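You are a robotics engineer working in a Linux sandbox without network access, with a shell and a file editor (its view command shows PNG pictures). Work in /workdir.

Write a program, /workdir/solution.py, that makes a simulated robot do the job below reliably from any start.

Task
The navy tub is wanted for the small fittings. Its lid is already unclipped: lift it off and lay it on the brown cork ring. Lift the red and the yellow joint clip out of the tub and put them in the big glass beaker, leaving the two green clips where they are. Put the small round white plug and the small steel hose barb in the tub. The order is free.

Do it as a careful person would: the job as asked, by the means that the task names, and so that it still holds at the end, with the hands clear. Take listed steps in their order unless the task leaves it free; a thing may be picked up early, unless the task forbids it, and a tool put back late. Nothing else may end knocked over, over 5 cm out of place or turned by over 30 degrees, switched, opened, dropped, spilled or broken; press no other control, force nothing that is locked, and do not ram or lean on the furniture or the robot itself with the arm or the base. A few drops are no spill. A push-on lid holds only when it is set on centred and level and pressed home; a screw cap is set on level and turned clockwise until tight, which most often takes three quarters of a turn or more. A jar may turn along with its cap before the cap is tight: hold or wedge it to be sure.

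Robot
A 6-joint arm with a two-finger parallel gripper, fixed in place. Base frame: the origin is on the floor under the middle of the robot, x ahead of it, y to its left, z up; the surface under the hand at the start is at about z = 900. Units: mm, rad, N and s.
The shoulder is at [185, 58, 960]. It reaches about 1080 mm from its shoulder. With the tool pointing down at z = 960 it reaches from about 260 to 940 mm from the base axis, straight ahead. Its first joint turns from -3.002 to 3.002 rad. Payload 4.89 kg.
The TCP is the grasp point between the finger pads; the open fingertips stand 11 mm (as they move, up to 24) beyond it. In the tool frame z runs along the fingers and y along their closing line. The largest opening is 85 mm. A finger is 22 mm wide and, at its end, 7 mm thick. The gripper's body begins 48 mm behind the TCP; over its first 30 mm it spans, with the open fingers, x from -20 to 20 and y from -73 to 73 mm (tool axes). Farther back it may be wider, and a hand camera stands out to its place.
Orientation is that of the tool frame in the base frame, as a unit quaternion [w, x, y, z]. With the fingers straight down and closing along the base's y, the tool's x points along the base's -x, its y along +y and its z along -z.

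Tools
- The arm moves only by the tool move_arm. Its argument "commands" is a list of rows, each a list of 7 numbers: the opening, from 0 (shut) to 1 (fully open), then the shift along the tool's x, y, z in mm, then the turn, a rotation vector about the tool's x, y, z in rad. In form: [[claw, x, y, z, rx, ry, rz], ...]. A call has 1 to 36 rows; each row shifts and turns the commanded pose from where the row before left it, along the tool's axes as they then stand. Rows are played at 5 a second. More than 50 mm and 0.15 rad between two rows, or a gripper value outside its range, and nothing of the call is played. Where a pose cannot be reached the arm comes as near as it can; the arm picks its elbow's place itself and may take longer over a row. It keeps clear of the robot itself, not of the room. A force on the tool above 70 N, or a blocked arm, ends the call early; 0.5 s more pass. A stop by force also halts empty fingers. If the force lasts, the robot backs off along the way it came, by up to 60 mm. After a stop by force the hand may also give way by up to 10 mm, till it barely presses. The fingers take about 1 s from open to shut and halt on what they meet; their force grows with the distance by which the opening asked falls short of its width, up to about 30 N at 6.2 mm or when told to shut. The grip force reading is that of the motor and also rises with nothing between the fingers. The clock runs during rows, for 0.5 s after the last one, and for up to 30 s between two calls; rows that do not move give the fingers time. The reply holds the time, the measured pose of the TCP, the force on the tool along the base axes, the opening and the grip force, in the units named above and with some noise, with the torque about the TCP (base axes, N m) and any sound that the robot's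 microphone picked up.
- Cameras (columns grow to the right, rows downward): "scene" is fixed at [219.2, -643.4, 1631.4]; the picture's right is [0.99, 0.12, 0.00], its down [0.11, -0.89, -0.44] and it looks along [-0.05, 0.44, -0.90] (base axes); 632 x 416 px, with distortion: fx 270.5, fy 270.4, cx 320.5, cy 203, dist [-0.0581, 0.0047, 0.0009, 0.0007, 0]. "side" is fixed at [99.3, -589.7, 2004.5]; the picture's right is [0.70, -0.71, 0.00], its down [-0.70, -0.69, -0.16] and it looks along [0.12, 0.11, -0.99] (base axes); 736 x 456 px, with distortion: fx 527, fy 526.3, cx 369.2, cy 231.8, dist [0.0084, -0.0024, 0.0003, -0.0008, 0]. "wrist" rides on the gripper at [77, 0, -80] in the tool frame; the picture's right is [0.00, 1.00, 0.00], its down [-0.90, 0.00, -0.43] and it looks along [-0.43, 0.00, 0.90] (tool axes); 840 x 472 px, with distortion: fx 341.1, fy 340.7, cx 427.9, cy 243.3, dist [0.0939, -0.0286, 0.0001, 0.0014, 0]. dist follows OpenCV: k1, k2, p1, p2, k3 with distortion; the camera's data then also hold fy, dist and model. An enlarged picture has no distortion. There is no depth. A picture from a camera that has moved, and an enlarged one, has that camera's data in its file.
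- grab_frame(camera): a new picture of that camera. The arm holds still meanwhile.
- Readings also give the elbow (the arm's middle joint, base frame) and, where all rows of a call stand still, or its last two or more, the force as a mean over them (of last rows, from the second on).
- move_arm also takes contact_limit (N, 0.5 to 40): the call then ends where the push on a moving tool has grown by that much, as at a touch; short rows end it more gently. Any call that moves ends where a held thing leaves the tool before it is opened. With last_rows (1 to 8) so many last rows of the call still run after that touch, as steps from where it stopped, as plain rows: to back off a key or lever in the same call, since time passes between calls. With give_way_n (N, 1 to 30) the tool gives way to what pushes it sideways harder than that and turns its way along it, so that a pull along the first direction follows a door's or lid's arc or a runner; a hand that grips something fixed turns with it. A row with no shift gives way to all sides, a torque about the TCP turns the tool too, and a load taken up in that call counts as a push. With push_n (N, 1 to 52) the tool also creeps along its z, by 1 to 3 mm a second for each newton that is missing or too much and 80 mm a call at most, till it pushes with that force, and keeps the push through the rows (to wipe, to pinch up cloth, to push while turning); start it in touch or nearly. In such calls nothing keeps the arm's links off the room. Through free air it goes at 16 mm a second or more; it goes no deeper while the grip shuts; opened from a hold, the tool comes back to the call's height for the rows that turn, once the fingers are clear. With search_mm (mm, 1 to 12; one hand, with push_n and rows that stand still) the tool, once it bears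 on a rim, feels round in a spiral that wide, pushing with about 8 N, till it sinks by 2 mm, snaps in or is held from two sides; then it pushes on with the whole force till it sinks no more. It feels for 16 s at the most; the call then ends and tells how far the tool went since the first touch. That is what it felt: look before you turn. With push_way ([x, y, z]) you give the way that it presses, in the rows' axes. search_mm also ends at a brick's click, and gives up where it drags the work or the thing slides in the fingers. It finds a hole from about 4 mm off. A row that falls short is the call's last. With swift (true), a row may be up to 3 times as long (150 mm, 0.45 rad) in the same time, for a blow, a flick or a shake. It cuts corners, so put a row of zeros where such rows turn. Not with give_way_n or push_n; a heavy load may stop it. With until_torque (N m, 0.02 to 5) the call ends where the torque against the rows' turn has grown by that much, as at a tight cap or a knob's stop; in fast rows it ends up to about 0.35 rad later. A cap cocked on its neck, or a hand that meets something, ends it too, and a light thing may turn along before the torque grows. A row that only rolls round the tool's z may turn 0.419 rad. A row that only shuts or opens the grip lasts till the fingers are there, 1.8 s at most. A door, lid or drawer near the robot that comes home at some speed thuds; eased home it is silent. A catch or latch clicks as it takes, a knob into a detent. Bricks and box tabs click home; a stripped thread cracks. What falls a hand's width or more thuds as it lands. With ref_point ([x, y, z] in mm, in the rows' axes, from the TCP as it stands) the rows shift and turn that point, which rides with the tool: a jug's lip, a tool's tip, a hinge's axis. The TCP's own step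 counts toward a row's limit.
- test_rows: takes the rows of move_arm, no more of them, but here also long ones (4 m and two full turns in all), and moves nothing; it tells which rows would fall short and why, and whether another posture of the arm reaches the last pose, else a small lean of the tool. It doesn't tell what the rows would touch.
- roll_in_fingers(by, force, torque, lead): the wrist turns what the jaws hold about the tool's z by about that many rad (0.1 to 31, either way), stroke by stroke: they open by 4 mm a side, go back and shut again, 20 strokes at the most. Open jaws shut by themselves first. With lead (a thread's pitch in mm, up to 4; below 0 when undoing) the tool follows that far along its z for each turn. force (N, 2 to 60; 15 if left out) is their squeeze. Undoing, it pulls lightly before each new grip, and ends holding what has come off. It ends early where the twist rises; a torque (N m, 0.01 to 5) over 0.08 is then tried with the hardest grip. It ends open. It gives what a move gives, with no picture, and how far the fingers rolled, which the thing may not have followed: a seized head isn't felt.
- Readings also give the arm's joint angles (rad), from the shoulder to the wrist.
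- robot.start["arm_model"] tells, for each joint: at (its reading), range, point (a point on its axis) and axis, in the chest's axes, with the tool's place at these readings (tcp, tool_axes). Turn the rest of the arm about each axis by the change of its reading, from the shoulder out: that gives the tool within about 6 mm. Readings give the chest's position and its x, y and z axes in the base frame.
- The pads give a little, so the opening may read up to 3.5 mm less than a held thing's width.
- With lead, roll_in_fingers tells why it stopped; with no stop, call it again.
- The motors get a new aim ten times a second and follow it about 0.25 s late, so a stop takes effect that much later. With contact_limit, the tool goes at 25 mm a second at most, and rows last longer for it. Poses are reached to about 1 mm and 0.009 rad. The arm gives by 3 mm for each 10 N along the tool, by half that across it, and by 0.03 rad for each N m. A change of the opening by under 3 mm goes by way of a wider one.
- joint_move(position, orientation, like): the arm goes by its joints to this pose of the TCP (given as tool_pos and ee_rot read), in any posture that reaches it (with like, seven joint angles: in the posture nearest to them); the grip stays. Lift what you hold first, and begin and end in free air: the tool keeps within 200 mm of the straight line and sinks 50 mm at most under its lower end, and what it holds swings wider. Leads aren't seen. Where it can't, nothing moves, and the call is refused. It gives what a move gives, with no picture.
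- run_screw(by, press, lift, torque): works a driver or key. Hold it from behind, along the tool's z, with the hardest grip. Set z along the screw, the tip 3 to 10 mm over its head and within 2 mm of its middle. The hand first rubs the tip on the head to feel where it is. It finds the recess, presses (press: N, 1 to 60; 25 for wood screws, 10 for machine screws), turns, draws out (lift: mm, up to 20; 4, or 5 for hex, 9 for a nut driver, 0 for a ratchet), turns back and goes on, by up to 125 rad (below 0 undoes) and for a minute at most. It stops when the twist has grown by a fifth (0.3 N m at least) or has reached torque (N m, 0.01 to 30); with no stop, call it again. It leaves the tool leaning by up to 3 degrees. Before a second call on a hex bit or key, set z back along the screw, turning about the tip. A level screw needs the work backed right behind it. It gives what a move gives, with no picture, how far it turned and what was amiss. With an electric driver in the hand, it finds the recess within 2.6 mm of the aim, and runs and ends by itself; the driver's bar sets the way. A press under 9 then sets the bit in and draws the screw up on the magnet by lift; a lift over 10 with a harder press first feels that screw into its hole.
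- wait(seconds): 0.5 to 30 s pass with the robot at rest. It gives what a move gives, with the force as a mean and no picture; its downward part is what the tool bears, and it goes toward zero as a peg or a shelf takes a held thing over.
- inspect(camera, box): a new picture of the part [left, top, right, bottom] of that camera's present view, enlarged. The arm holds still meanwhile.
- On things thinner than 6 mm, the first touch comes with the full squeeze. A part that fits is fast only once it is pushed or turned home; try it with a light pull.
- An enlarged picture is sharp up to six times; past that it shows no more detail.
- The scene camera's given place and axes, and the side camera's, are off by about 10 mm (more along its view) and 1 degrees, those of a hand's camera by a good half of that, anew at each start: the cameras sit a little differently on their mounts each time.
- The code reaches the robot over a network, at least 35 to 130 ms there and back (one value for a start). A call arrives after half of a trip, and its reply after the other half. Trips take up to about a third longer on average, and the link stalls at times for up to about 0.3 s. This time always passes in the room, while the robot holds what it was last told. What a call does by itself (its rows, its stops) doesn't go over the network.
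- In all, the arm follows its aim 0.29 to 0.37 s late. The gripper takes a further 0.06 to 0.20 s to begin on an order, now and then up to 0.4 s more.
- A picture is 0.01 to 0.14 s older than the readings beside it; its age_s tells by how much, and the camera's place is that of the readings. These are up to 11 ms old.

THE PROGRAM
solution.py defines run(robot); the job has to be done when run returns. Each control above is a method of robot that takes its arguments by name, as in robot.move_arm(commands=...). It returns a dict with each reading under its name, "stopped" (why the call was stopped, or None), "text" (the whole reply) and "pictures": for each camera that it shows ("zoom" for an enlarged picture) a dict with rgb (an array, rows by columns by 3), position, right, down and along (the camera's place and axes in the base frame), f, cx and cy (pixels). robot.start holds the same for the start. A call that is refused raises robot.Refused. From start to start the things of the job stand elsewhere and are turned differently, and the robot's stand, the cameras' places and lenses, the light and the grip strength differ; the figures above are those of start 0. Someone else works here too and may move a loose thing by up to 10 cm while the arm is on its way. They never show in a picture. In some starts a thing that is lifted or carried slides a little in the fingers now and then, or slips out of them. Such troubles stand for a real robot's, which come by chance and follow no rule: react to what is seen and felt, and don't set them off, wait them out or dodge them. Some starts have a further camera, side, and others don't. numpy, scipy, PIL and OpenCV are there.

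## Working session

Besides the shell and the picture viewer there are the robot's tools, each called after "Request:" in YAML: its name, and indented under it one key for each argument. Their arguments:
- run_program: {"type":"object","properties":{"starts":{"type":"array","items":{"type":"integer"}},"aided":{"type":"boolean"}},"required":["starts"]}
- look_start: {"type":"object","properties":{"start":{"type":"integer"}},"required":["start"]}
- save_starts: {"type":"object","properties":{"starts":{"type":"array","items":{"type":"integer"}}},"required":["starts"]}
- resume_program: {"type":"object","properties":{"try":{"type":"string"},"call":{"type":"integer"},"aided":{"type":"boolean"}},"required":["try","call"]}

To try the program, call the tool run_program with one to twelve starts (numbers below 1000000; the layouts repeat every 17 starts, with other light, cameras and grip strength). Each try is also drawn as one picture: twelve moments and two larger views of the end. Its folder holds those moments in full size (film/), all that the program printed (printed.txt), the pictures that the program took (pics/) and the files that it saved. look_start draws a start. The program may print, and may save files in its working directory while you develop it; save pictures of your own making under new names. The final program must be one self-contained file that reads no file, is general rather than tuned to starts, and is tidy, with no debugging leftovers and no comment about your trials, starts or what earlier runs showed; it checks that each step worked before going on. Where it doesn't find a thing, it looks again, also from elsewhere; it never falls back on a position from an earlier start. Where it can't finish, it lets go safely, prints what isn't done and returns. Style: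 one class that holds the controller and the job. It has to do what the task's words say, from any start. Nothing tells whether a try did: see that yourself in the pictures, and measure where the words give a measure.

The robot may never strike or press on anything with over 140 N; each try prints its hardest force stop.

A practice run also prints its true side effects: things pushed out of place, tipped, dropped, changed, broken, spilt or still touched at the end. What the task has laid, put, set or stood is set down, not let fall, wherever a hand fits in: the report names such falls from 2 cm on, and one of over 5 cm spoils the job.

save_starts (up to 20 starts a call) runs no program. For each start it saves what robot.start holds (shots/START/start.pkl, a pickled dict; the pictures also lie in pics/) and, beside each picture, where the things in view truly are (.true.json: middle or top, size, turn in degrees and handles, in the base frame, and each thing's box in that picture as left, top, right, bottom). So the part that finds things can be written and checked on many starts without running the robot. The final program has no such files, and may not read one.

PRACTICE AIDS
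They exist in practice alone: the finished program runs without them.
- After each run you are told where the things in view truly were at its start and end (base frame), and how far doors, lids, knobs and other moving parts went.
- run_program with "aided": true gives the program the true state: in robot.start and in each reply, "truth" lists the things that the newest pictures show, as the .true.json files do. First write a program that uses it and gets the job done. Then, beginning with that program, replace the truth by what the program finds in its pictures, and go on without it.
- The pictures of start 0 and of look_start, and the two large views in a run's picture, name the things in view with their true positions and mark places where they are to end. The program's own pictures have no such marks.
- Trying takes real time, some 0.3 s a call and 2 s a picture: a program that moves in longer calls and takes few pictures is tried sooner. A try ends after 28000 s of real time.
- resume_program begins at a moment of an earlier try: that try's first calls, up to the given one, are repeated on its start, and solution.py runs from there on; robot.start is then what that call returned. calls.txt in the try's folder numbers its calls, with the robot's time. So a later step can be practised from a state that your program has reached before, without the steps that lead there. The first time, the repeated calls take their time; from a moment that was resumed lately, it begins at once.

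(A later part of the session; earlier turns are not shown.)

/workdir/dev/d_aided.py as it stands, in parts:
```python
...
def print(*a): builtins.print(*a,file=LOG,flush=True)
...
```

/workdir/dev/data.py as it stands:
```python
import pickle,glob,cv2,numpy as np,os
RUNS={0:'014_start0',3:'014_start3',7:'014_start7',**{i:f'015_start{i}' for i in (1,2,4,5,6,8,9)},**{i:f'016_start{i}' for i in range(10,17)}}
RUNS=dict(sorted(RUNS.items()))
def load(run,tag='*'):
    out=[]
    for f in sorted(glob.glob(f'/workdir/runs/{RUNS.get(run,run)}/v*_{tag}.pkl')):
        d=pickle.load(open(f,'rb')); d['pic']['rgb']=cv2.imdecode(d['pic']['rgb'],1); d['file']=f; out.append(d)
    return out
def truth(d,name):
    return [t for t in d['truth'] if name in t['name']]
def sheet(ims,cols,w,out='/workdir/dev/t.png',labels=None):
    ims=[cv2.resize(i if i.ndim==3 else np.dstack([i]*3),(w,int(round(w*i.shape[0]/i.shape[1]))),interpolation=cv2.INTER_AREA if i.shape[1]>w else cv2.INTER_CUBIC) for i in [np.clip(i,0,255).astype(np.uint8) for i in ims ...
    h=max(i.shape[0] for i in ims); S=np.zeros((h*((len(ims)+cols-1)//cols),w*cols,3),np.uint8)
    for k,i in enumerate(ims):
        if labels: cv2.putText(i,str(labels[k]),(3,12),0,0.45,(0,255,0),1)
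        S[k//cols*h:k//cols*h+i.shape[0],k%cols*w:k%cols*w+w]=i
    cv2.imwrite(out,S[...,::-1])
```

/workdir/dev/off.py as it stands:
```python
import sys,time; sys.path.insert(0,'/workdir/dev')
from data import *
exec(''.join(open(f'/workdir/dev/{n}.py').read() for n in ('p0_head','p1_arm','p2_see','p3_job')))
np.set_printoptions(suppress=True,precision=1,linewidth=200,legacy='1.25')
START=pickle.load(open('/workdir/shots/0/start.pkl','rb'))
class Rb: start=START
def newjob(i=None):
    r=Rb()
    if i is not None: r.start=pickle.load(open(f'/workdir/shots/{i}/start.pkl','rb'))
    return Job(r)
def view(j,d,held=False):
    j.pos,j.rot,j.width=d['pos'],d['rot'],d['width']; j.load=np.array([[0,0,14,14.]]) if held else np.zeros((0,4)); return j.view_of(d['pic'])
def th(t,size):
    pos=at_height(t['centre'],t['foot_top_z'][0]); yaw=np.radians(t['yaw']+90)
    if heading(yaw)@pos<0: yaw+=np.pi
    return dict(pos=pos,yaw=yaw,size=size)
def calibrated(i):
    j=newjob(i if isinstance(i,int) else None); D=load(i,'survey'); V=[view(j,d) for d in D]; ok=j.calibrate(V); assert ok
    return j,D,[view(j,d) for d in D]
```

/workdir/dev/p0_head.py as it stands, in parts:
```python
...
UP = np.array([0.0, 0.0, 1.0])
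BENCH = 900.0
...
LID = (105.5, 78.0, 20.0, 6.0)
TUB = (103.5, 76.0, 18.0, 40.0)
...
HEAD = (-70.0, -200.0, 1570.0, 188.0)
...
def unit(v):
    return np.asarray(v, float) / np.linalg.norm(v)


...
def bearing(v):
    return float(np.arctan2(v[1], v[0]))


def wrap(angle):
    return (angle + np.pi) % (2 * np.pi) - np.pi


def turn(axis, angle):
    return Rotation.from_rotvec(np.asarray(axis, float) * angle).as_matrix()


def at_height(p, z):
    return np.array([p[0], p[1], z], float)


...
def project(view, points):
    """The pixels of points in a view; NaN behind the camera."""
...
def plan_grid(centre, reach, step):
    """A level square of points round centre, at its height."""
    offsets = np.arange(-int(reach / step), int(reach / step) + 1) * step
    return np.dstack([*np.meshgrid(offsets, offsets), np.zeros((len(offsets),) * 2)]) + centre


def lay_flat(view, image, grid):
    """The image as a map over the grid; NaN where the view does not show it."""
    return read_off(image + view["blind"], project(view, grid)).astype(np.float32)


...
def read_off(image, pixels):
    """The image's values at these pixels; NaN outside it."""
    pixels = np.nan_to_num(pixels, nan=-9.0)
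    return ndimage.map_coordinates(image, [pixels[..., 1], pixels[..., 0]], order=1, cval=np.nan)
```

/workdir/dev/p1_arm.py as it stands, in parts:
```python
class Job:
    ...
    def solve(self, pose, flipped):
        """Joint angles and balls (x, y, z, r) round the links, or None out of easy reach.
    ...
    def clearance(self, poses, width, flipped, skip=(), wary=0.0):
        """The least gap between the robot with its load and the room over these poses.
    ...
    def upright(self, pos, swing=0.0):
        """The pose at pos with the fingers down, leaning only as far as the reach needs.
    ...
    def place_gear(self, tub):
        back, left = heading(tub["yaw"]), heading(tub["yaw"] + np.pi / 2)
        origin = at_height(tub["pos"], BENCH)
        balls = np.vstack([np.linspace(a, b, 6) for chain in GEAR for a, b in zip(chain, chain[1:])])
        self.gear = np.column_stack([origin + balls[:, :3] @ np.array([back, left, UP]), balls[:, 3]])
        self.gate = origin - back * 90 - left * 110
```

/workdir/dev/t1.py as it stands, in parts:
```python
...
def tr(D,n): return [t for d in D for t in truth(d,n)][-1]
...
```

View /workdir/dev/t.png

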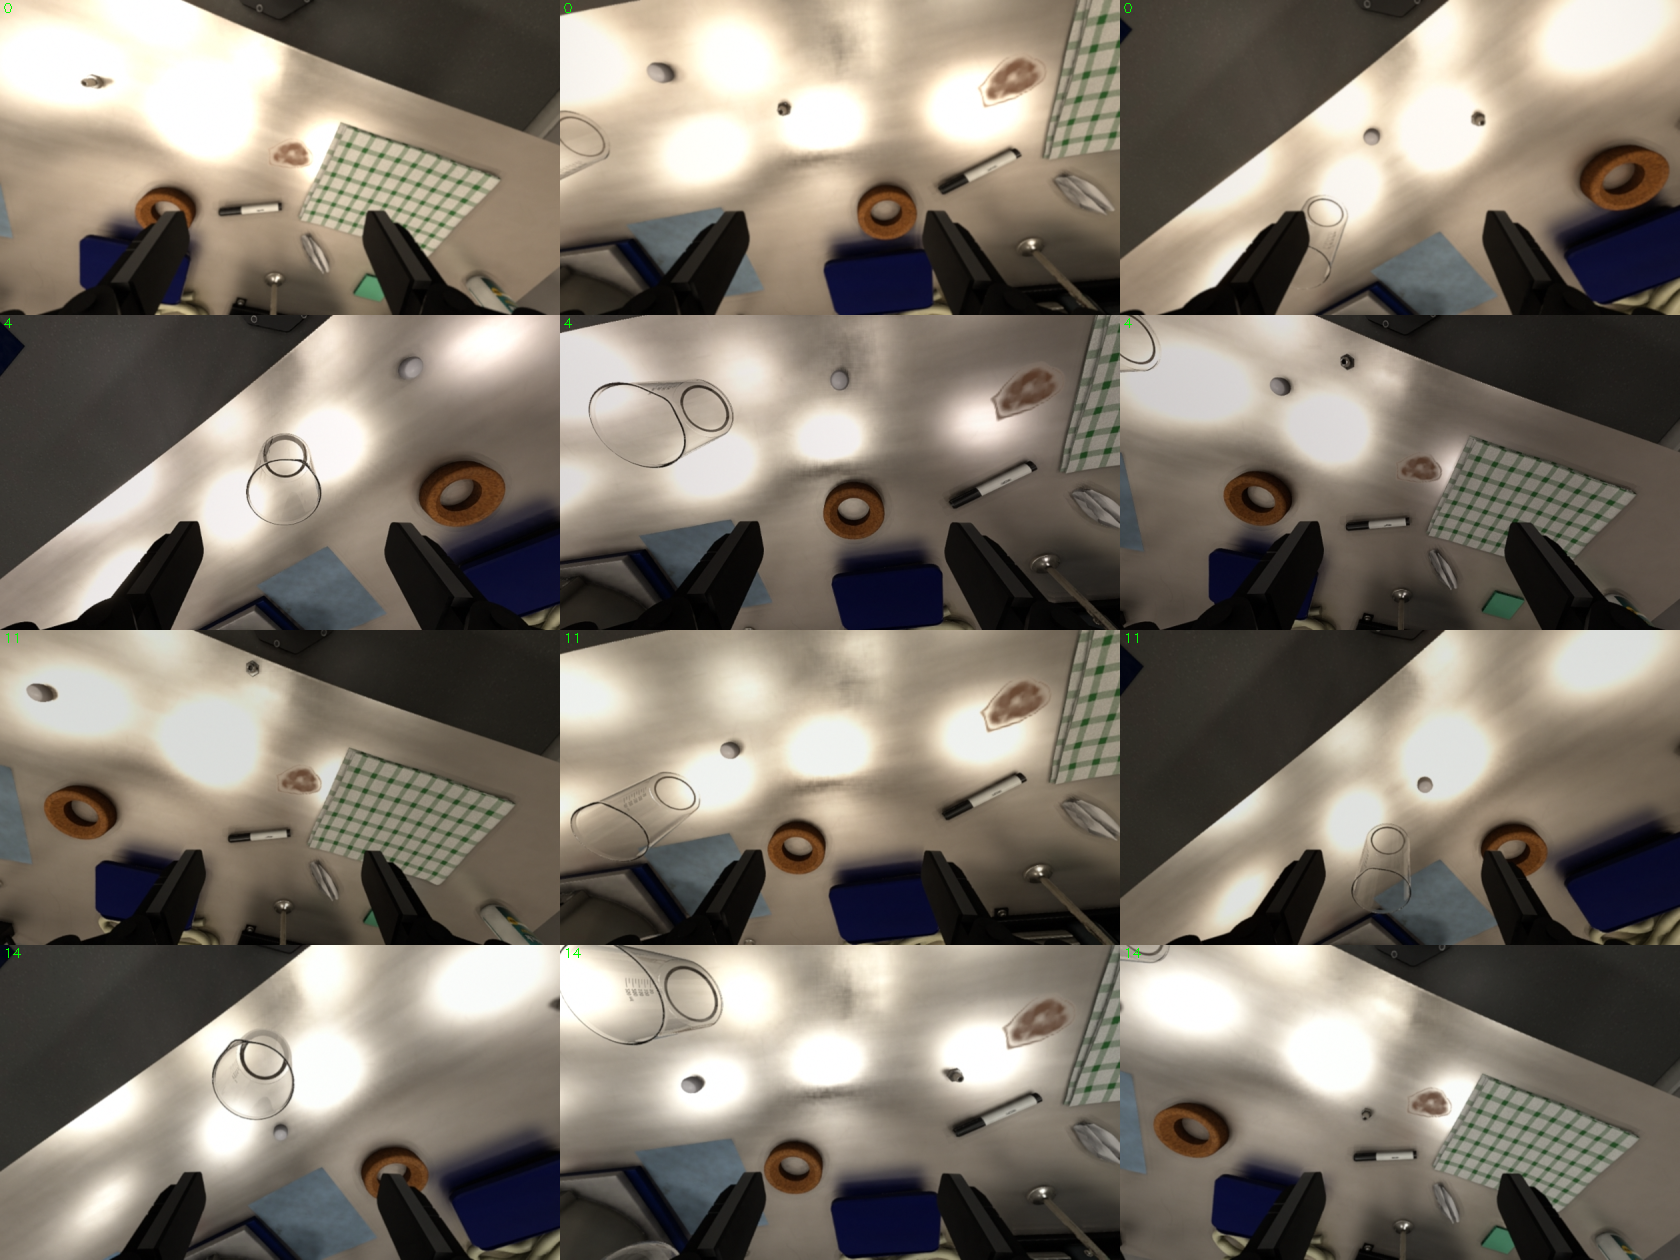

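View /workdir/start0/pics/000_scene.png

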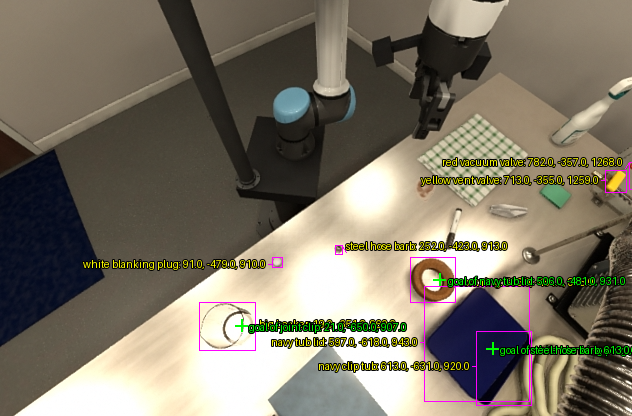

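```bash
cd /workdir/dev && cat > st.py <<'E'
from off import *
from t1 import tr
for i in RUNS:
    j=newjob(i); D=load(i,'survey'); lid=th(tr(D,'tub lid'),LID); R=turn(UP,lid['yaw'])
    f=lambda p:np.round((np.array(p)-at_height(lid['pos'],900))@R).astype(int).tolist()
    s=j.solve(j.aim,False)
    print(i,'yaw',round(np.degrees(lid['yaw'])),'sh',f(j.shoulder)[:2],'tcp',f(j.pos),'q1',round(j.robot.start['joint angles'][0],2),'q6',round(j.robot.start['joint angles'][6],2),'ok' if s else 'UNSOLV','head',f(HEAD[:3])[:2],*[n[:4]+str(f(tr(D,n)['centre'])[:2]) for n in ('cork','beaker','plug','barb')])
E
python st.py
```

```text
0 yaw -45 sh [-817, 57] tcp [-406, 48, 404] q1 -1.14 q6 -1.14 ok head [-767, -176] cork[-161, 33] beak[-385, -432] plug[-456, -260] barb[-382, -106]
1 yaw -45 sh [-766, 57] tcp [-401, -286, 311] q1 -1.81 q6 -1.81 UNSOLV head [-716, -176] cork[-185, 47] beak[-344, -261] plug[-374, 105] barb[-328, -83]
2 yaw 0 sh [-749, 15] tcp [-476, -185, 416] q1 -1.04 q6 -1.04 ok head [-879, -185] cork[-245, -34] beak[-440, -187] plug[-449, -2] barb[-481, -89]
3 yaw -45 sh [-816, 108] tcp [-381, 215, 346] q1 -0.85 q6 -0.85 ok head [-767, -126] cork[-170, -153] beak[-387, -225] plug[-496, 15] barb[-305, 72]
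4 yaw -45 sh [-817, 57] tcp [-478, -60, 392] q1 -1.5 q6 -1.5 UNSOLV head [-767, -176] cork[-207, -39] beak[-419, -234] plug[-427, -25] barb[-497, 67]
5 yaw -45 sh [-817, 57] tcp [-414, -225, 363] q1 -1.67 q6 -1.67 UNSOLV head [-767, -176] cork[-281, -74] beak[-305, -346] plug[-520, 60] barb[-385, 138]
6 yaw -45 sh [-817, 57] tcp [-372, 87, 357] q1 -1.02 q6 -1.02 ok head [-767, -176] cork[-139, 8] beak[-290, -148] plug[-313, -35] barb[-363, 109]
7 yaw -45 sh [-817, 57] tcp [-542, 238, 441] q1 -0.62 q6 -0.62 ok head [-767, -176] cork[-334, -73] beak[-438, -408] plug[-338, 66] barb[-294, 76]
8 yaw 0 sh [-749, 15] tcp [-503, -334, 429] q1 -1.28 q6 -1.28 ok head [-879, -185] cork[-194, -171] beak[-415, -284] plug[-297, -78] barb[-473, -45]
9 yaw -45 sh [-866, 57] tcp [-525, -264, 311] q1 -1.83 q6 -1.83 UNSOLV head [-817, -176] cork[-378, 72] beak[-294, -402] plug[-477, -197] barb[-516, -82]
10 yaw 0 sh [-799, -35] tcp [-489, -153, 406] q1 -0.78 q6 -0.78 ok head [-929, -235] cork[-191, -68] beak[-481, -261] plug[-500, -54] barb[-412, -16]
11 yaw 0 sh [-799, 65] tcp [-497, 204, 440] q1 0.02 q6 0.02 ok head [-929, -135] cork[-168, -149] beak[-318, -333] plug[-376, -205] barb[-520, 101]
12 yaw 0 sh [-799, 15] tcp [-472, 40, 406] q1 -0.34 q6 -0.34 ok head [-929, -185] cork[-278, -66] beak[-458, -138] plug[-455, 34] barb[-501, 102]
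13 yaw -45 sh [-766, 57] tcp [-339, -2, 365] q1 -1.24 q6 -1.24 ok head [-716, -176] cork[-219, -33] beak[-351, -312] plug[-388, 70] barb[-281, 104]
14 yaw 0 sh [-799, 15] tcp [-529, -337, 374] q1 -1.22 q6 -1.22 ok head [-929, -185] cork[-146, -168] beak[-458, -248] plug[-331, -298] barb[-299, 127]
15 yaw -45 sh [-816, 107] tcp [-391, 86, 412] q1 -1.16 q6 -1.16 ok head [-767, -126] cork[-147, -14] beak[-293, -421] plug[-316, -63] barb[-386, 120]
16 yaw -45 sh [-766, 57] tcp [-282, 165, 349] q1 -0.84 q6 -0.84 ok head [-716, -176] cork[-215, -27] beak[-303, -412] plug[-318, 49] barb[-436, 117]
```

```bash
cd /workdir/dev && cat > cov.py <<'E'
from off import *
from t1 import tr
import sys
def station(j,lid,n,u,h,face):
    p=at_height(lid['pos']+turn(UP,lid['yaw'])@(n,u,0),BENCH+h)
    return j.upright(p,wrap(lid['yaw']+np.radians(face)-bearing(p-j.shoulder)))
def cover(i,S):
    j=newjob(i); D=load(i,'survey'); lid=th(tr(D,'tub lid'),LID); j.place_gear(th(tr(D,'clip tub'),TUB)); d=D[0]; out=[]; info=[]
    G=np.dstack([*np.meshgrid(np.arange(-600,121,10),np.arange(-600,321,10),indexing='ij')]); G=np.dstack([G,G[...,0]*0])@turn(UP,lid['yaw']).T+at_height(lid['pos'],910)
    for s in S:
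        try: pos,rot=station(j,lid,*s)
        except Trouble: info.append('X'); out.append(G[...,0]*0); continue
        info.append(f'{np.degrees(np.arccos(-rot[2,2])):.0f}/{j.clearance([(pos,rot)],85,False):.0f}')
        v=view(j,d); M=rot@d['rot'].T; v['pos']=pos+M@(v['pos']-d['pos']); v['rot']=M@v['rot']
        out.append(np.isfinite(lay_flat(v,v['rgb'][...,0],G))&(np.linalg.norm(G-v['pos'],axis=2)<750))
    return np.array(out,float),info
S=eval(sys.argv[1]); ims=[]
for i in RUNS:
    c,info=cover(i,S); print(i,info,end='; ')
    if i in (0,2,9,10):
        im=np.dstack([c.sum(0)*60]*3); im[c.sum(0)<2,1:]*=0.3; im[60,:]=im[4]=(0,0,255); im[:,60]=(0,0,255); ims.append(im[::-1,::-1])
        if i==0: ims+= [x[::-1,::-1]*255 for x in c]
sheet(ims,4,372)
E
python cov.py "[(-470,150,300,-40),(-470,-20,320,-10),(-470,-180,300,10),(-420,-330,270,35)]"
```

```text
0 ['0/258', '0/276', '4/265', '0/263']; 1 ['0/259', '0/278', '14/242', '0/264']; 2 ['0/258', '0/277', '0/275', '0/263']; 3 ['0/259', '0/278', '8/255', '0/264']; 4 ['0/258', '0/276', '4/265', '0/263']; 5 ['0/258', '0/276', '4/265', '0/263']; 6 ['0/258', '0/276', '4/265', '0/263']; 7 ['0/258', '0/276', '4/265', '0/263']; 8 ['0/258', '0/277', '0/275', '0/263']; 9 ['0/259', '0/278', '0/276', '0/264']; 10 ['0/258', '0/277', '0/275', '0/263']; 11 ['0/258', '0/277', '0/275', '0/263']; 12 ['0/258', '0/277', '0/275', '0/263']; 13 ['0/259', '0/278', '14/242', '0/264']; 14 ['0/258', '0/277', '0/275', '0/263']; 15 ['0/259', '0/278', '8/255', '0/264']; 16 ['0/259', '0/278', '14/242', '0/264']; 
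```

View /workdir/dev/t.png

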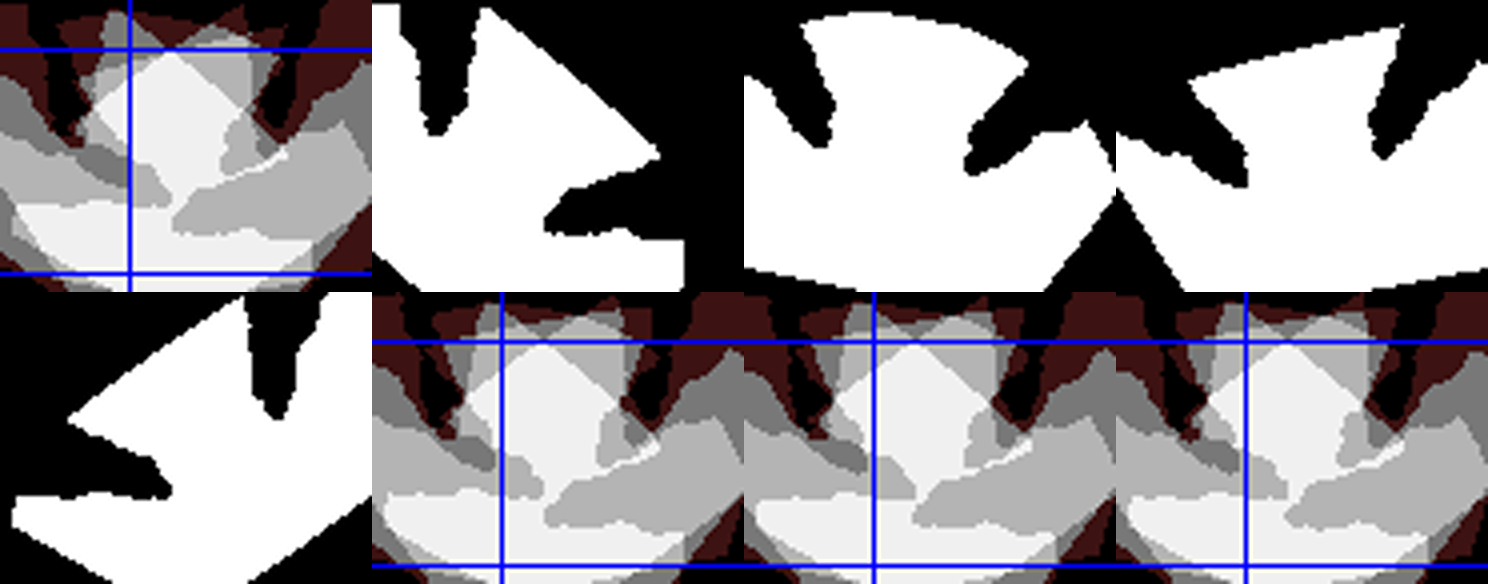

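```bash
cd /workdir/dev && python cov.py "[(-470,150,300,-40),(-340,100,230,5),(-470,-100,320,0),(-340,-290,230,-15),(-420,-330,270,35)]"; echo; python cov.py "[(-470,110,240,40),(-380,0,250,-20),(-450,-130,230,-50),(-330,-180,230,20),(-420,-380,230,-30)]" 
```

```text
0 ['0/258', '0/169', '0/276', '0/188', '0/263']; 1 ['0/259', '0/170', '12/261', '0/189', '0/264']; 2 ['0/258', '0/169', '0/276', '0/188', '0/263']; 3 ['0/259', '0/170', '6/269', '0/189', '0/264']; 4 ['0/258', '0/169', '0/276', '0/188', '0/263']; 5 ['0/258', '0/169', '0/276', '0/188', '0/263']; 6 ['0/258', '0/169', '0/276', '0/188', '0/263']; 7 ['0/258', '0/169', '0/276', '0/188', '0/263']; 8 ['0/258', '0/169', '0/276', '0/188', '0/263']; 9 ['0/259', '0/170', '0/277', '0/189', '0/264']; 10 ['0/258', '0/165', '0/276', '0/188', '0/263']; 11 ['0/258', '0/169', '0/276', '0/188', '0/263']; 12 ['0/258', '0/169', '0/276', '0/188', '0/263']; 13 ['0/259', '0/170', '12/261', '0/189', '0/264']; 14 ['0/258', '0/169', '0/276', '0/188', '0/263']; 15 ['0/259', '0/170', '6/269', '0/189', '0/264']; 16 ['0/259', '0/170', '12/261', '0/189', '0/264']; 
0 ['0/267', '0/207', '0/269', '0/155', '0/253']; 1 ['0/269', '0/209', '0/270', '0/157', '2/252']; 2 ['0/268', '0/208', '0/269', '0/156', '0/253']; 3 ['0/269', '0/209', '0/270', '0/157', '0/254']; 4 ['0/267', '0/207', '0/269', '0/155', '0/253']; 5 ['0/267', '0/207', '0/269', '0/155', '0/253']; 6 ['0/267', '0/207', '0/269', '0/155', '0/253']; 7 ['0/267', '0/207', '0/269', '0/155', '0/253']; 8 ['0/268', '0/208', '0/269', '0/156', '0/253']; 9 ['0/269', '0/209', '0/270', '0/157', '0/254']; 10 ['0/268', '0/208', '0/269', '0/156', '0/253']; 11 ['0/268', '0/208', '0/269', '0/156', '0/253']; 12 ['0/268', '0/208', '0/269', '0/156', '0/253']; 13 ['0/269', '0/209', '0/270', '0/157', '2/252'];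 14 ['0/268', '0/208', '0/269', '0/156', '0/253']; 15 ['0/269', '0/209', '0/270', '0/157', '0/254']; 16 ['0/269', '0/209', '0/270', '0/157', '2/252']; 
```

View /workdir/dev/t.png

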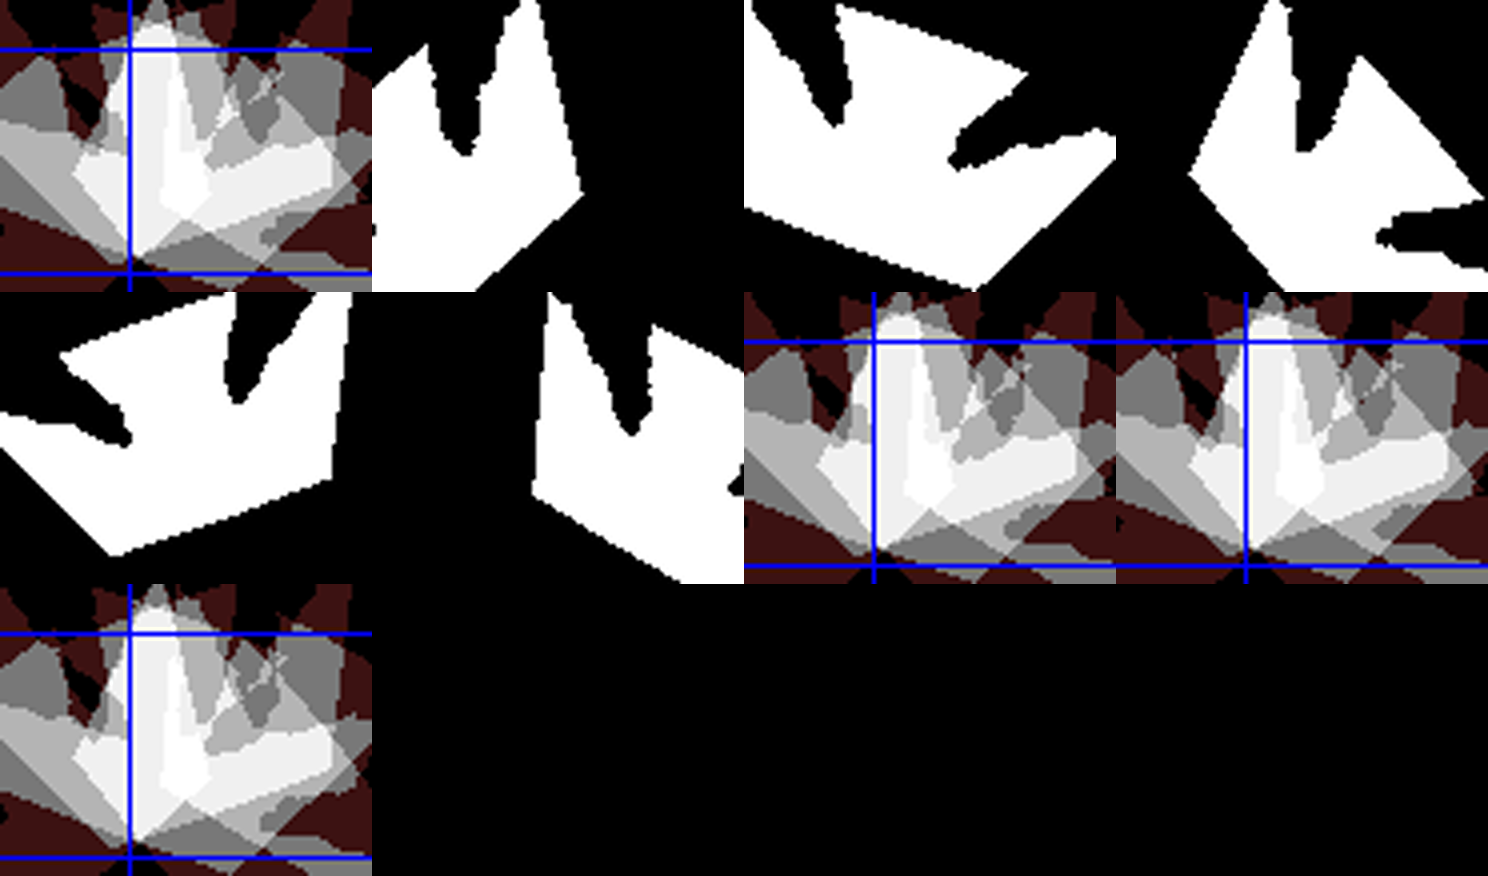

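```bash
cd /workdir/dev && cat > t2.py <<'E'
from off import *
from t1 import tr
ims=[]
for i in map(int,sys.argv[1].split(',')):
    j,D,V=calibrated(i); lid=th(tr(D,'tub lid'),LID)
    G=np.dstack([*np.meshgrid(np.arange(-600,-40,2),np.arange(-520,321,2),indexing='ij')]); G=np.dstack([G,G[...,0]*0])@turn(UP,lid['yaw']).T+at_height(lid['pos'],910)
    G=G[::-1,::-1]
    E=[];C=[]
    for v in V:
        g=np.log(v['rgb']+30); e=np.sqrt((cv2.Sobel(g,-1,1,0)**2+cv2.Sobel(g,-1,0,1)**2).mean(2))/8
        E.append(lay_flat(v,cv2.GaussianBlur(e,(0,0),1.5),G)); C.append(np.dstack([lay_flat(v,v['rgb'][...,k],G) for k in range(3)]))
    m=np.fmin.reduce(E); ims+=[np.nan_to_num(np.nanmedian(C,0)),np.nan_to_num(m)*5000]
sheet(ims,4,420)
E
python t2.py 0,4,7,11,14,6,15,16 2>&1 | grep -v -i warn
```

```text
  m=np.fmin.reduce(E); ims+=[np.nan_to_num(np.nanmedian(C,0)),np.nan_to_num(m)*5000]
```

View /workdir/dev/t.png

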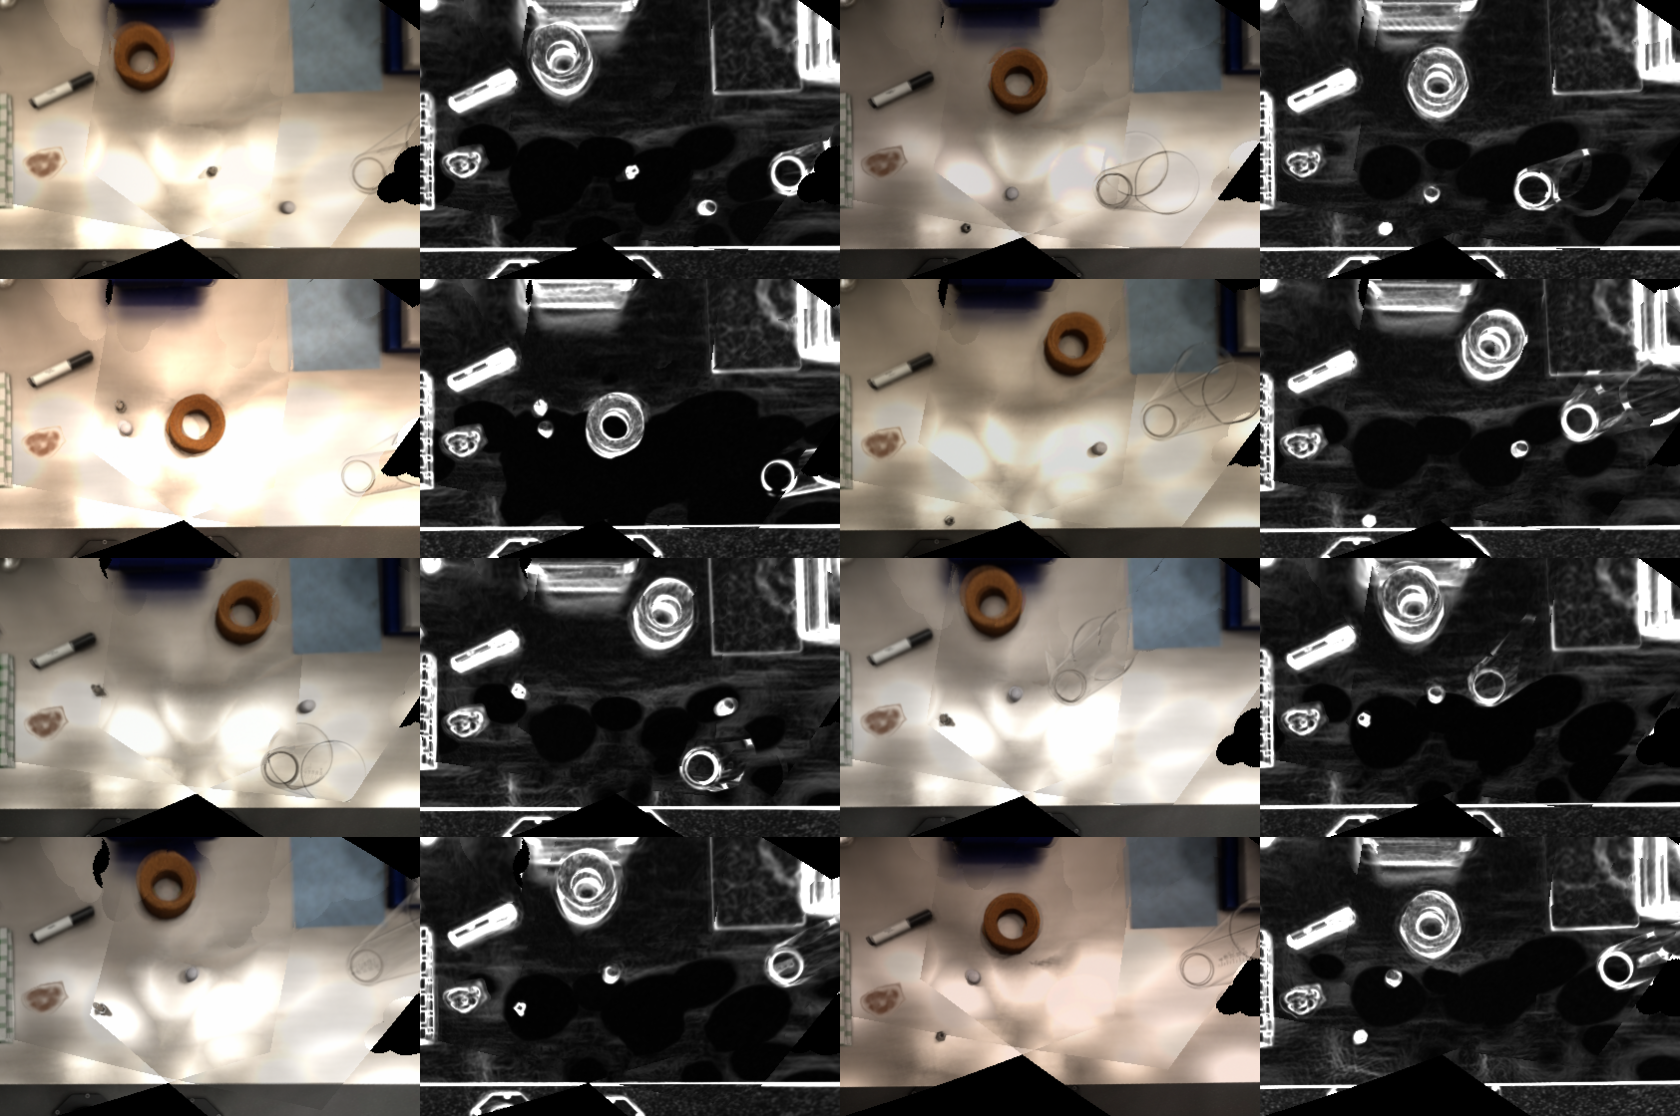

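```bash
cd /workdir/dev && cat > s2.py <<'E'
from off import *
ims=[];lab=[]
for n,full in (('plug','plug'),('barb','barb')):
  for i in RUNS:
    j,D,V=calibrated(i)
    for d in load(i,'zoom_'+n)[-1:]:
        v=view(j,d); t=truth(d,full)
        if not t: continue
        u,w=project(v,np.array(t[0]['centre'])).astype(int); im=cv2.getRectSubPix(d['pic']['rgb'],(360,360),(float(u),float(w)))
        ims.append(im);lab.append(f"{i} {t[0]['tilt']}")
sheet(ims,7,230,labels=lab)
E
python s2.py
```

```text
(no output)
```

View /workdir/dev/t.png

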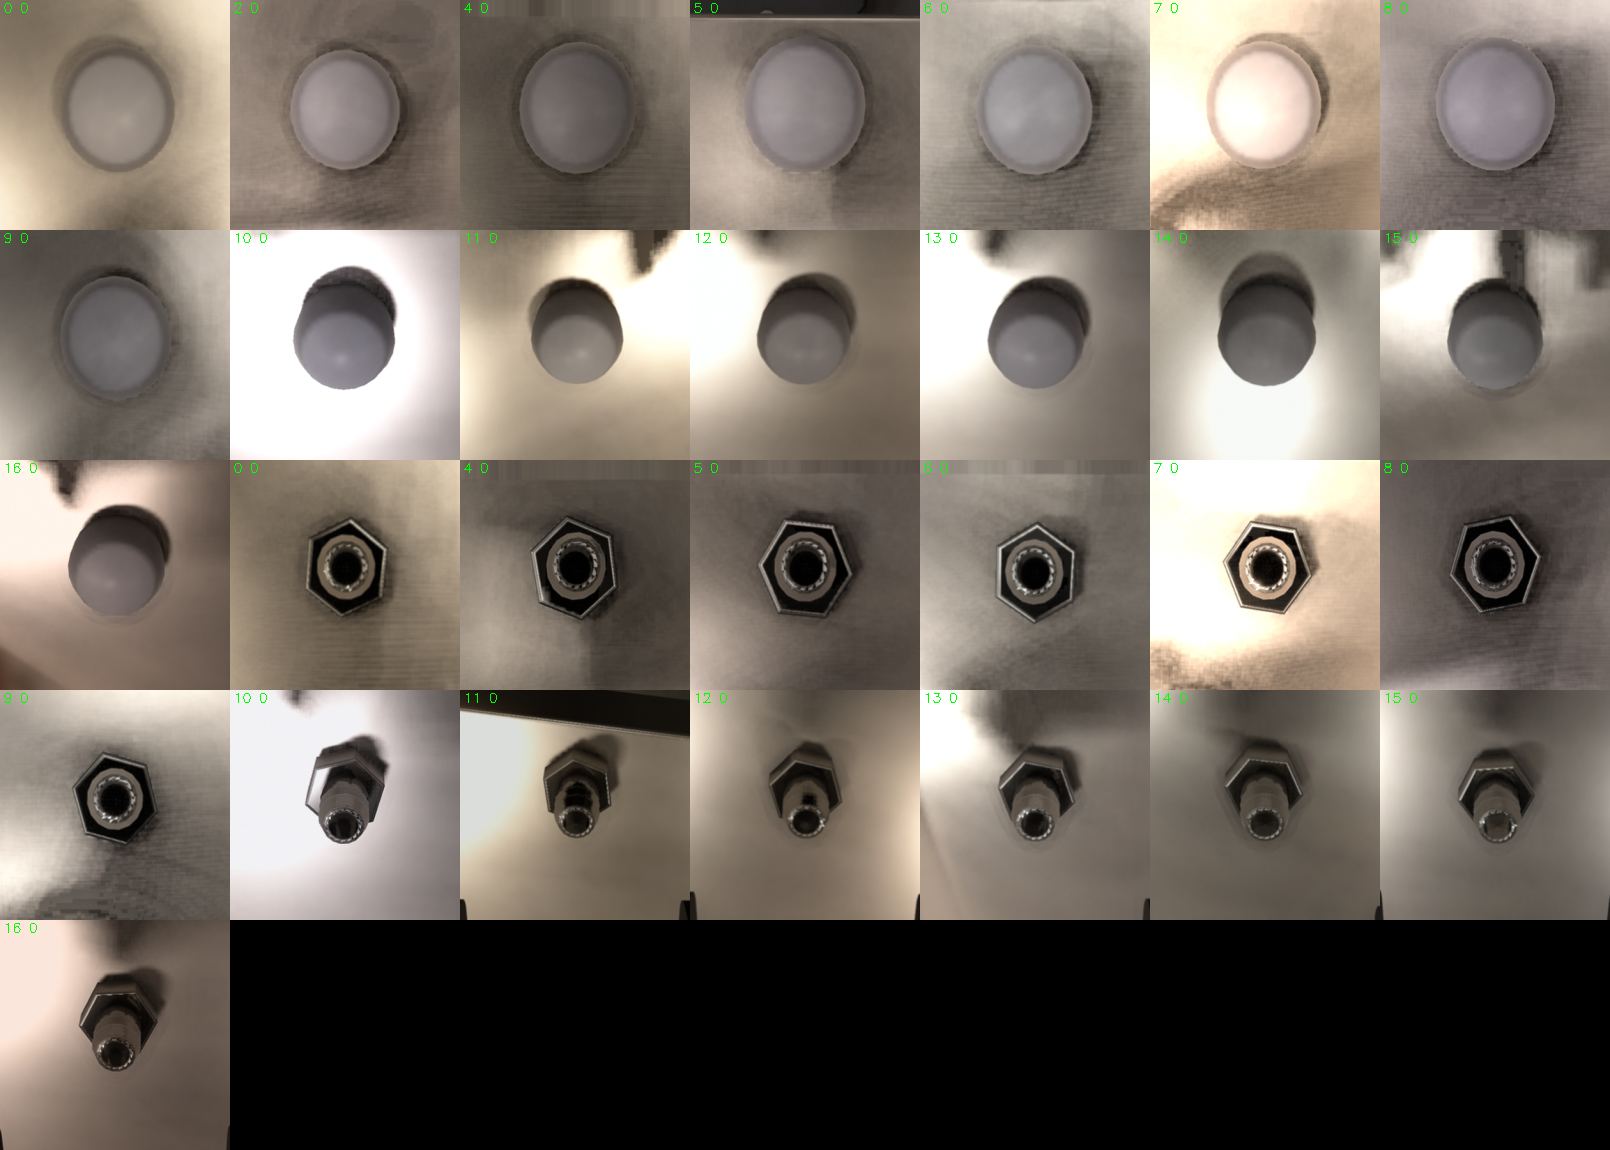

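```bash
cd /workdir/dev && cat > t3.py <<'E'
from off import *
from t1 import tr
def scores(view,near,reach,g0=0.03):
    step=0.5; out={}
    cells=plan_grid(UP*0,22,step); r=np.linalg.norm(cells,axis=2)
    grid=plan_grid(near+UP*14,reach+22,step)
    g=cv2.GaussianBlur(lay_flat(view,np.log(view['rgb'].mean(2)+30),grid),(0,0),0.8)
    dy,dx=np.gradient(g,step); s=np.nan_to_num(dx+1j*dy); 
    n=s/np.hypot(abs(s),g0)
    far=cells@unit(at_height(near-view['pos'],0))>-5
    rim=(abs(r-13.2)<0.7)&far; T=rim*np.exp(-2j*np.arctan2(cells[...,1],cells[...,0]))/rim.sum()
    f=lambda a,k:cv2.filter2D(a.astype(np.float32),-1,k.astype(np.float32),borderType=cv2.BORDER_CONSTANT)
    n2=n*n
    circ=f(n2.real,T.real)-f(n2.imag,T.imag)
    busy=abs(s)**2/(abs(s)**2+0.12**2)
    inner=f(busy,(r<8)/(r<8).sum()); outer=f(busy,((r>16)&(r<22))/((r>16)&(r<22)).sum())
    ok=np.linalg.norm(grid[...,:2]-near[:2],axis=2)<reach
    return grid,np.where(ok,circ-inner*0.5,-1),np.where(ok,inner-outer,-1)
if __name__=='__main__':
  for i in RUNS:
    j,D,V=calibrated(i)
    for d in load(i):
        if not any(k in d['tag'] for k in ('plug','barb')): continue
        n='plug' if 'plug' in d['tag'] else 'barb'; t=truth(d,n)
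        if not t: continue
        v=view(j,d); P=at_height(t[0]['centre'],900); 
        if not np.isfinite(read_off(v['blind'],project(v,P[None]+UP*10))).all(): continue
        G,a,b=scores(v,P,70); own,oth=(a,b) if n=='plug' else (b,a)
        dist=np.linalg.norm(G[...,:2]-P[:2],axis=2); k=np.where(dist<12,own,-1).argmax(); e=(G.reshape(-1,3)[k]-P)@d['rot']
        print(i,d['tag'][:6].ljust(6),n,f'own {own.flat[k]:.2f} e {e[0]:5.1f} {e[1]:5.1f} false {own[dist>12].max():.2f} other {oth[dist<20].max():.2f}',end=' |\n' if d['tag'][:4]=='zoom' else ' | ')
E
python t3.py
```

```text
0 down_p plug own 0.81 e   1.1   0.0 false 0.43 other 0.17 | 0 zoom_p plug own 0.81 e   2.6  -0.9 false 0.26 other 0.17 |
0 hover_ plug own 0.85 e   2.4   0.5 false 0.32 other 0.34 | 0 down_b barb own 0.62 e  -1.0   0.1 false 0.25 other 0.23 | 0 zoom_b barb own 0.72 e   2.1   0.4 false 0.32 other 0.30 |
0 hover_ barb own 0.43 e   6.1  -1.3 false 0.44 other 0.20 | 2 down_p plug own 0.71 e   2.5   0.9 false 0.44 other 0.27 | 2 zoom_p plug own 0.77 e   0.9  -0.0 false 0.40 other 0.19 |
2 hover_ plug own 0.91 e   2.4  -0.1 false 0.46 other 0.35 | 4 down_p plug own 0.84 e   1.1   0.2 false 0.44 other 0.18 | 4 zoom_p plug own 0.83 e   1.5   0.5 false 0.46 other 0.20 |
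4 hover_ plug own 0.92 e   2.8   0.5 false 0.42 other 0.34 | 4 down_p plug own 0.54 e   0.1  -2.7 false 0.50 other 0.10 | 4 zoom_p plug own 0.62 e   0.8   3.1 false 0.32 other 0.11 |
4 hover_ plug own 0.94 e   2.7   0.5 false 0.27 other 0.34 | 4 down_b barb own 0.65 e  -1.4  -0.1 false 0.20 other 0.27 | 4 zoom_b barb own 0.69 e  -1.3  -0.8 false 0.21 other 0.25 |
4 hover_ barb own 0.50 e   7.5  -2.4 false 0.50 other 0.18 | 5 down_p plug own 0.72 e  -0.3  -0.4 false 0.31 other 0.25 | 5 zoom_p plug own 0.64 e   0.0   1.4 false 0.20 other 0.15 |
5 hover_ plug own 0.68 e   3.2   0.0 false 0.23 other 0.32 | 5 down_b barb own 0.65 e   2.7   1.2 false 0.30 other 0.29 | 5 zoom_b barb own 0.71 e   2.5   0.1 false 0.31 other 0.22 |
5 hover_ barb own 0.47 e   4.3   3.5 false 0.40 other 0.15 | 6 down_p plug own 0.68 e   1.5   2.3 false 0.39 other 0.23 | 6 zoom_p plug own 0.68 e   2.5   1.7 false 0.32 other 0.23 |
6 hover_ plug own 0.69 e   2.4   0.4 false 0.49 other 0.30 | 6 down_b barb own 0.63 e   1.5   2.7 false 0.25 other 0.21 | 6 zoom_b barb own 0.69 e  -1.9   1.6 false 0.27 other 0.23 |
6 hover_ barb own 0.47 e   6.7  -9.5 false 0.47 other 0.16 | 6 hover_ barb own 0.46 e   4.4   3.2 false 0.38 other 0.16 | 7 down_p plug own 0.59 e   3.9  -1.0 false 0.53 other 0.21 | 7 zoom_p plug own 0.71 e   3.9  -0.3 false 0.35 other 0.23 |
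7 hover_ plug own 0.26 e   3.5  -0.4 false 0.34 other 0.32 | 7 down_b barb own 0.69 e  -0.7   1.5 false 0.35 other 0.21 | 7 zoom_b barb own 0.75 e   5.0   1.0 false 0.38 other 0.25 |
7 hover_ barb own 0.50 e   5.0   4.2 false 0.48 other 0.16 | 8 down_p plug own 0.65 e   2.0   2.1 false 0.43 other 0.26 | 8 zoom_p plug own 0.66 e   1.6   0.2 false 0.24 other 0.21 |
8 hover_ plug own 0.39 e   1.9   2.2 false 0.34 other 0.27 | 8 down_b barb own 0.62 e   2.4   2.0 false 0.31 other 0.19 | 8 zoom_b barb own 0.68 e   3.0  -0.2 false 0.31 other 0.18 |
8 hover_ barb own 0.48 e  11.6   2.2 false 0.50 other 0.26 | 9 down_p plug own 0.59 e   3.2   2.2 false 0.29 other 0.20 | 9 zoom_p plug own 0.65 e   3.7  -0.2 false 0.31 other 0.23 |
9 hover_ plug own 0.90 e   3.2   0.0 false 0.29 other 0.38 | 9 down_b barb own 0.62 e  -1.2   1.6 false 0.20 other 0.20 | 9 zoom_b barb own 0.65 e   2.1  -0.8 false 0.22 other 0.17 |
9 hover_ barb own 0.57 e  -1.0   0.0 false 0.33 other 0.14 | 9 down_b barb own 0.64 e  -0.7   1.3 false 0.27 other 0.26 | 9 zoom_b barb own 0.71 e   1.9  -0.0 false 0.30 other 0.24 |
9 hover_ barb own 0.45 e  10.7   0.1 false 0.44 other 0.24 | 9 down_b barb own 0.63 e   1.1   2.4 false 0.28 other 0.22 | 9 zoom_b barb own 0.67 e   2.6  -0.8 false 0.31 other 0.22 |
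9 hover_ barb own 0.45 e  12.1   0.9 false 0.46 other 0.17 | 10 hover_ plug own 0.90 e   2.9  -0.2 false 0.22 other 0.32 | 10 zoom_p plug own 0.91 e   2.4  -0.1 false 0.30 other 0.32 |
10 hover_ barb own 0.46 e   3.9   1.8 false 0.45 other 0.23 | 10 zoom_b barb own 0.52 e   4.9   2.8 false 0.52 other 0.21 |
11 hover_ plug own 0.85 e   3.2   0.3 false 0.29 other 0.34 | 11 zoom_p plug own 0.83 e   2.7   0.6 false 0.33 other 0.32 |
11 hover_ barb own 0.57 e   3.2   2.8 false 0.36 other 0.16 | 11 zoom_b barb own 0.62 e   3.3  -1.7 false 0.52 other 0.16 |
12 hover_ plug own 0.67 e   3.6  -0.3 false 0.32 other 0.31 | 12 zoom_p plug own 0.66 e   3.1  -0.3 false 0.33 other 0.31 |
12 hover_ barb own 0.59 e   4.8   2.9 false 0.46 other 0.19 | 12 zoom_b barb own 0.61 e   4.8   2.9 false 0.50 other 0.20 |
13 hover_ plug own 0.81 e   2.2   0.1 false 0.33 other 0.33 | 13 zoom_p plug own 0.75 e   1.8   0.5 false 0.23 other 0.32 |
13 hover_ barb own 0.46 e   3.6   3.5 false 0.39 other 0.21 | 13 zoom_b barb own 0.51 e  10.2   4.5 false 0.50 other 0.20 |
14 hover_ plug own 0.93 e   3.8   0.2 false 0.38 other 0.29 | 14 zoom_p plug own 0.90 e   3.1   0.4 false 0.44 other 0.29 |
14 hover_ barb own 0.39 e   5.7  -2.9 false 0.37 other 0.19 | 14 zoom_b barb own 0.49 e  11.8  -0.5 false 0.50 other 0.22 |
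15 hover_ plug own 0.59 e   2.2  -0.1 false 0.34 other 0.33 | 15 zoom_p plug own 0.57 e   2.2  -0.1 false 0.36 other 0.27 |
15 hover_ barb own 0.56 e   1.9  -4.5 false 0.35 other 0.24 | 15 hover_ barb own 0.46 e   3.4  -3.0 false 0.39 other 0.21 | 15 zoom_b barb own 0.53 e  10.1  -0.4 false 0.48 other 0.18 |
16 hover_ plug own 0.68 e   3.2   0.3 false 0.34 other 0.30 | 16 zoom_p plug own 0.59 e   3.2   0.3 false 0.36 other 0.29 |
16 hover_ barb own 0.42 e   4.3   3.6 false 0.40 other 0.13 | 16 zoom_b barb own 0.49 e  11.3   0.6 false 0.49 other 0.13 |
```

```bash
cd /workdir/dev && cat > s3.py <<'E'
from data import *
ims=[];lab=[]
for i in (0,4,7,8,11,14):
    D=load(i,'tub'); 
    for d in (D[0],D[-1],load(i,'beaker')[-1]): ims.append(d['pic']['rgb']);lab.append(i)
sheet(ims,3,540,labels=lab)
E
python s3.py
```

```text
(no output)
```

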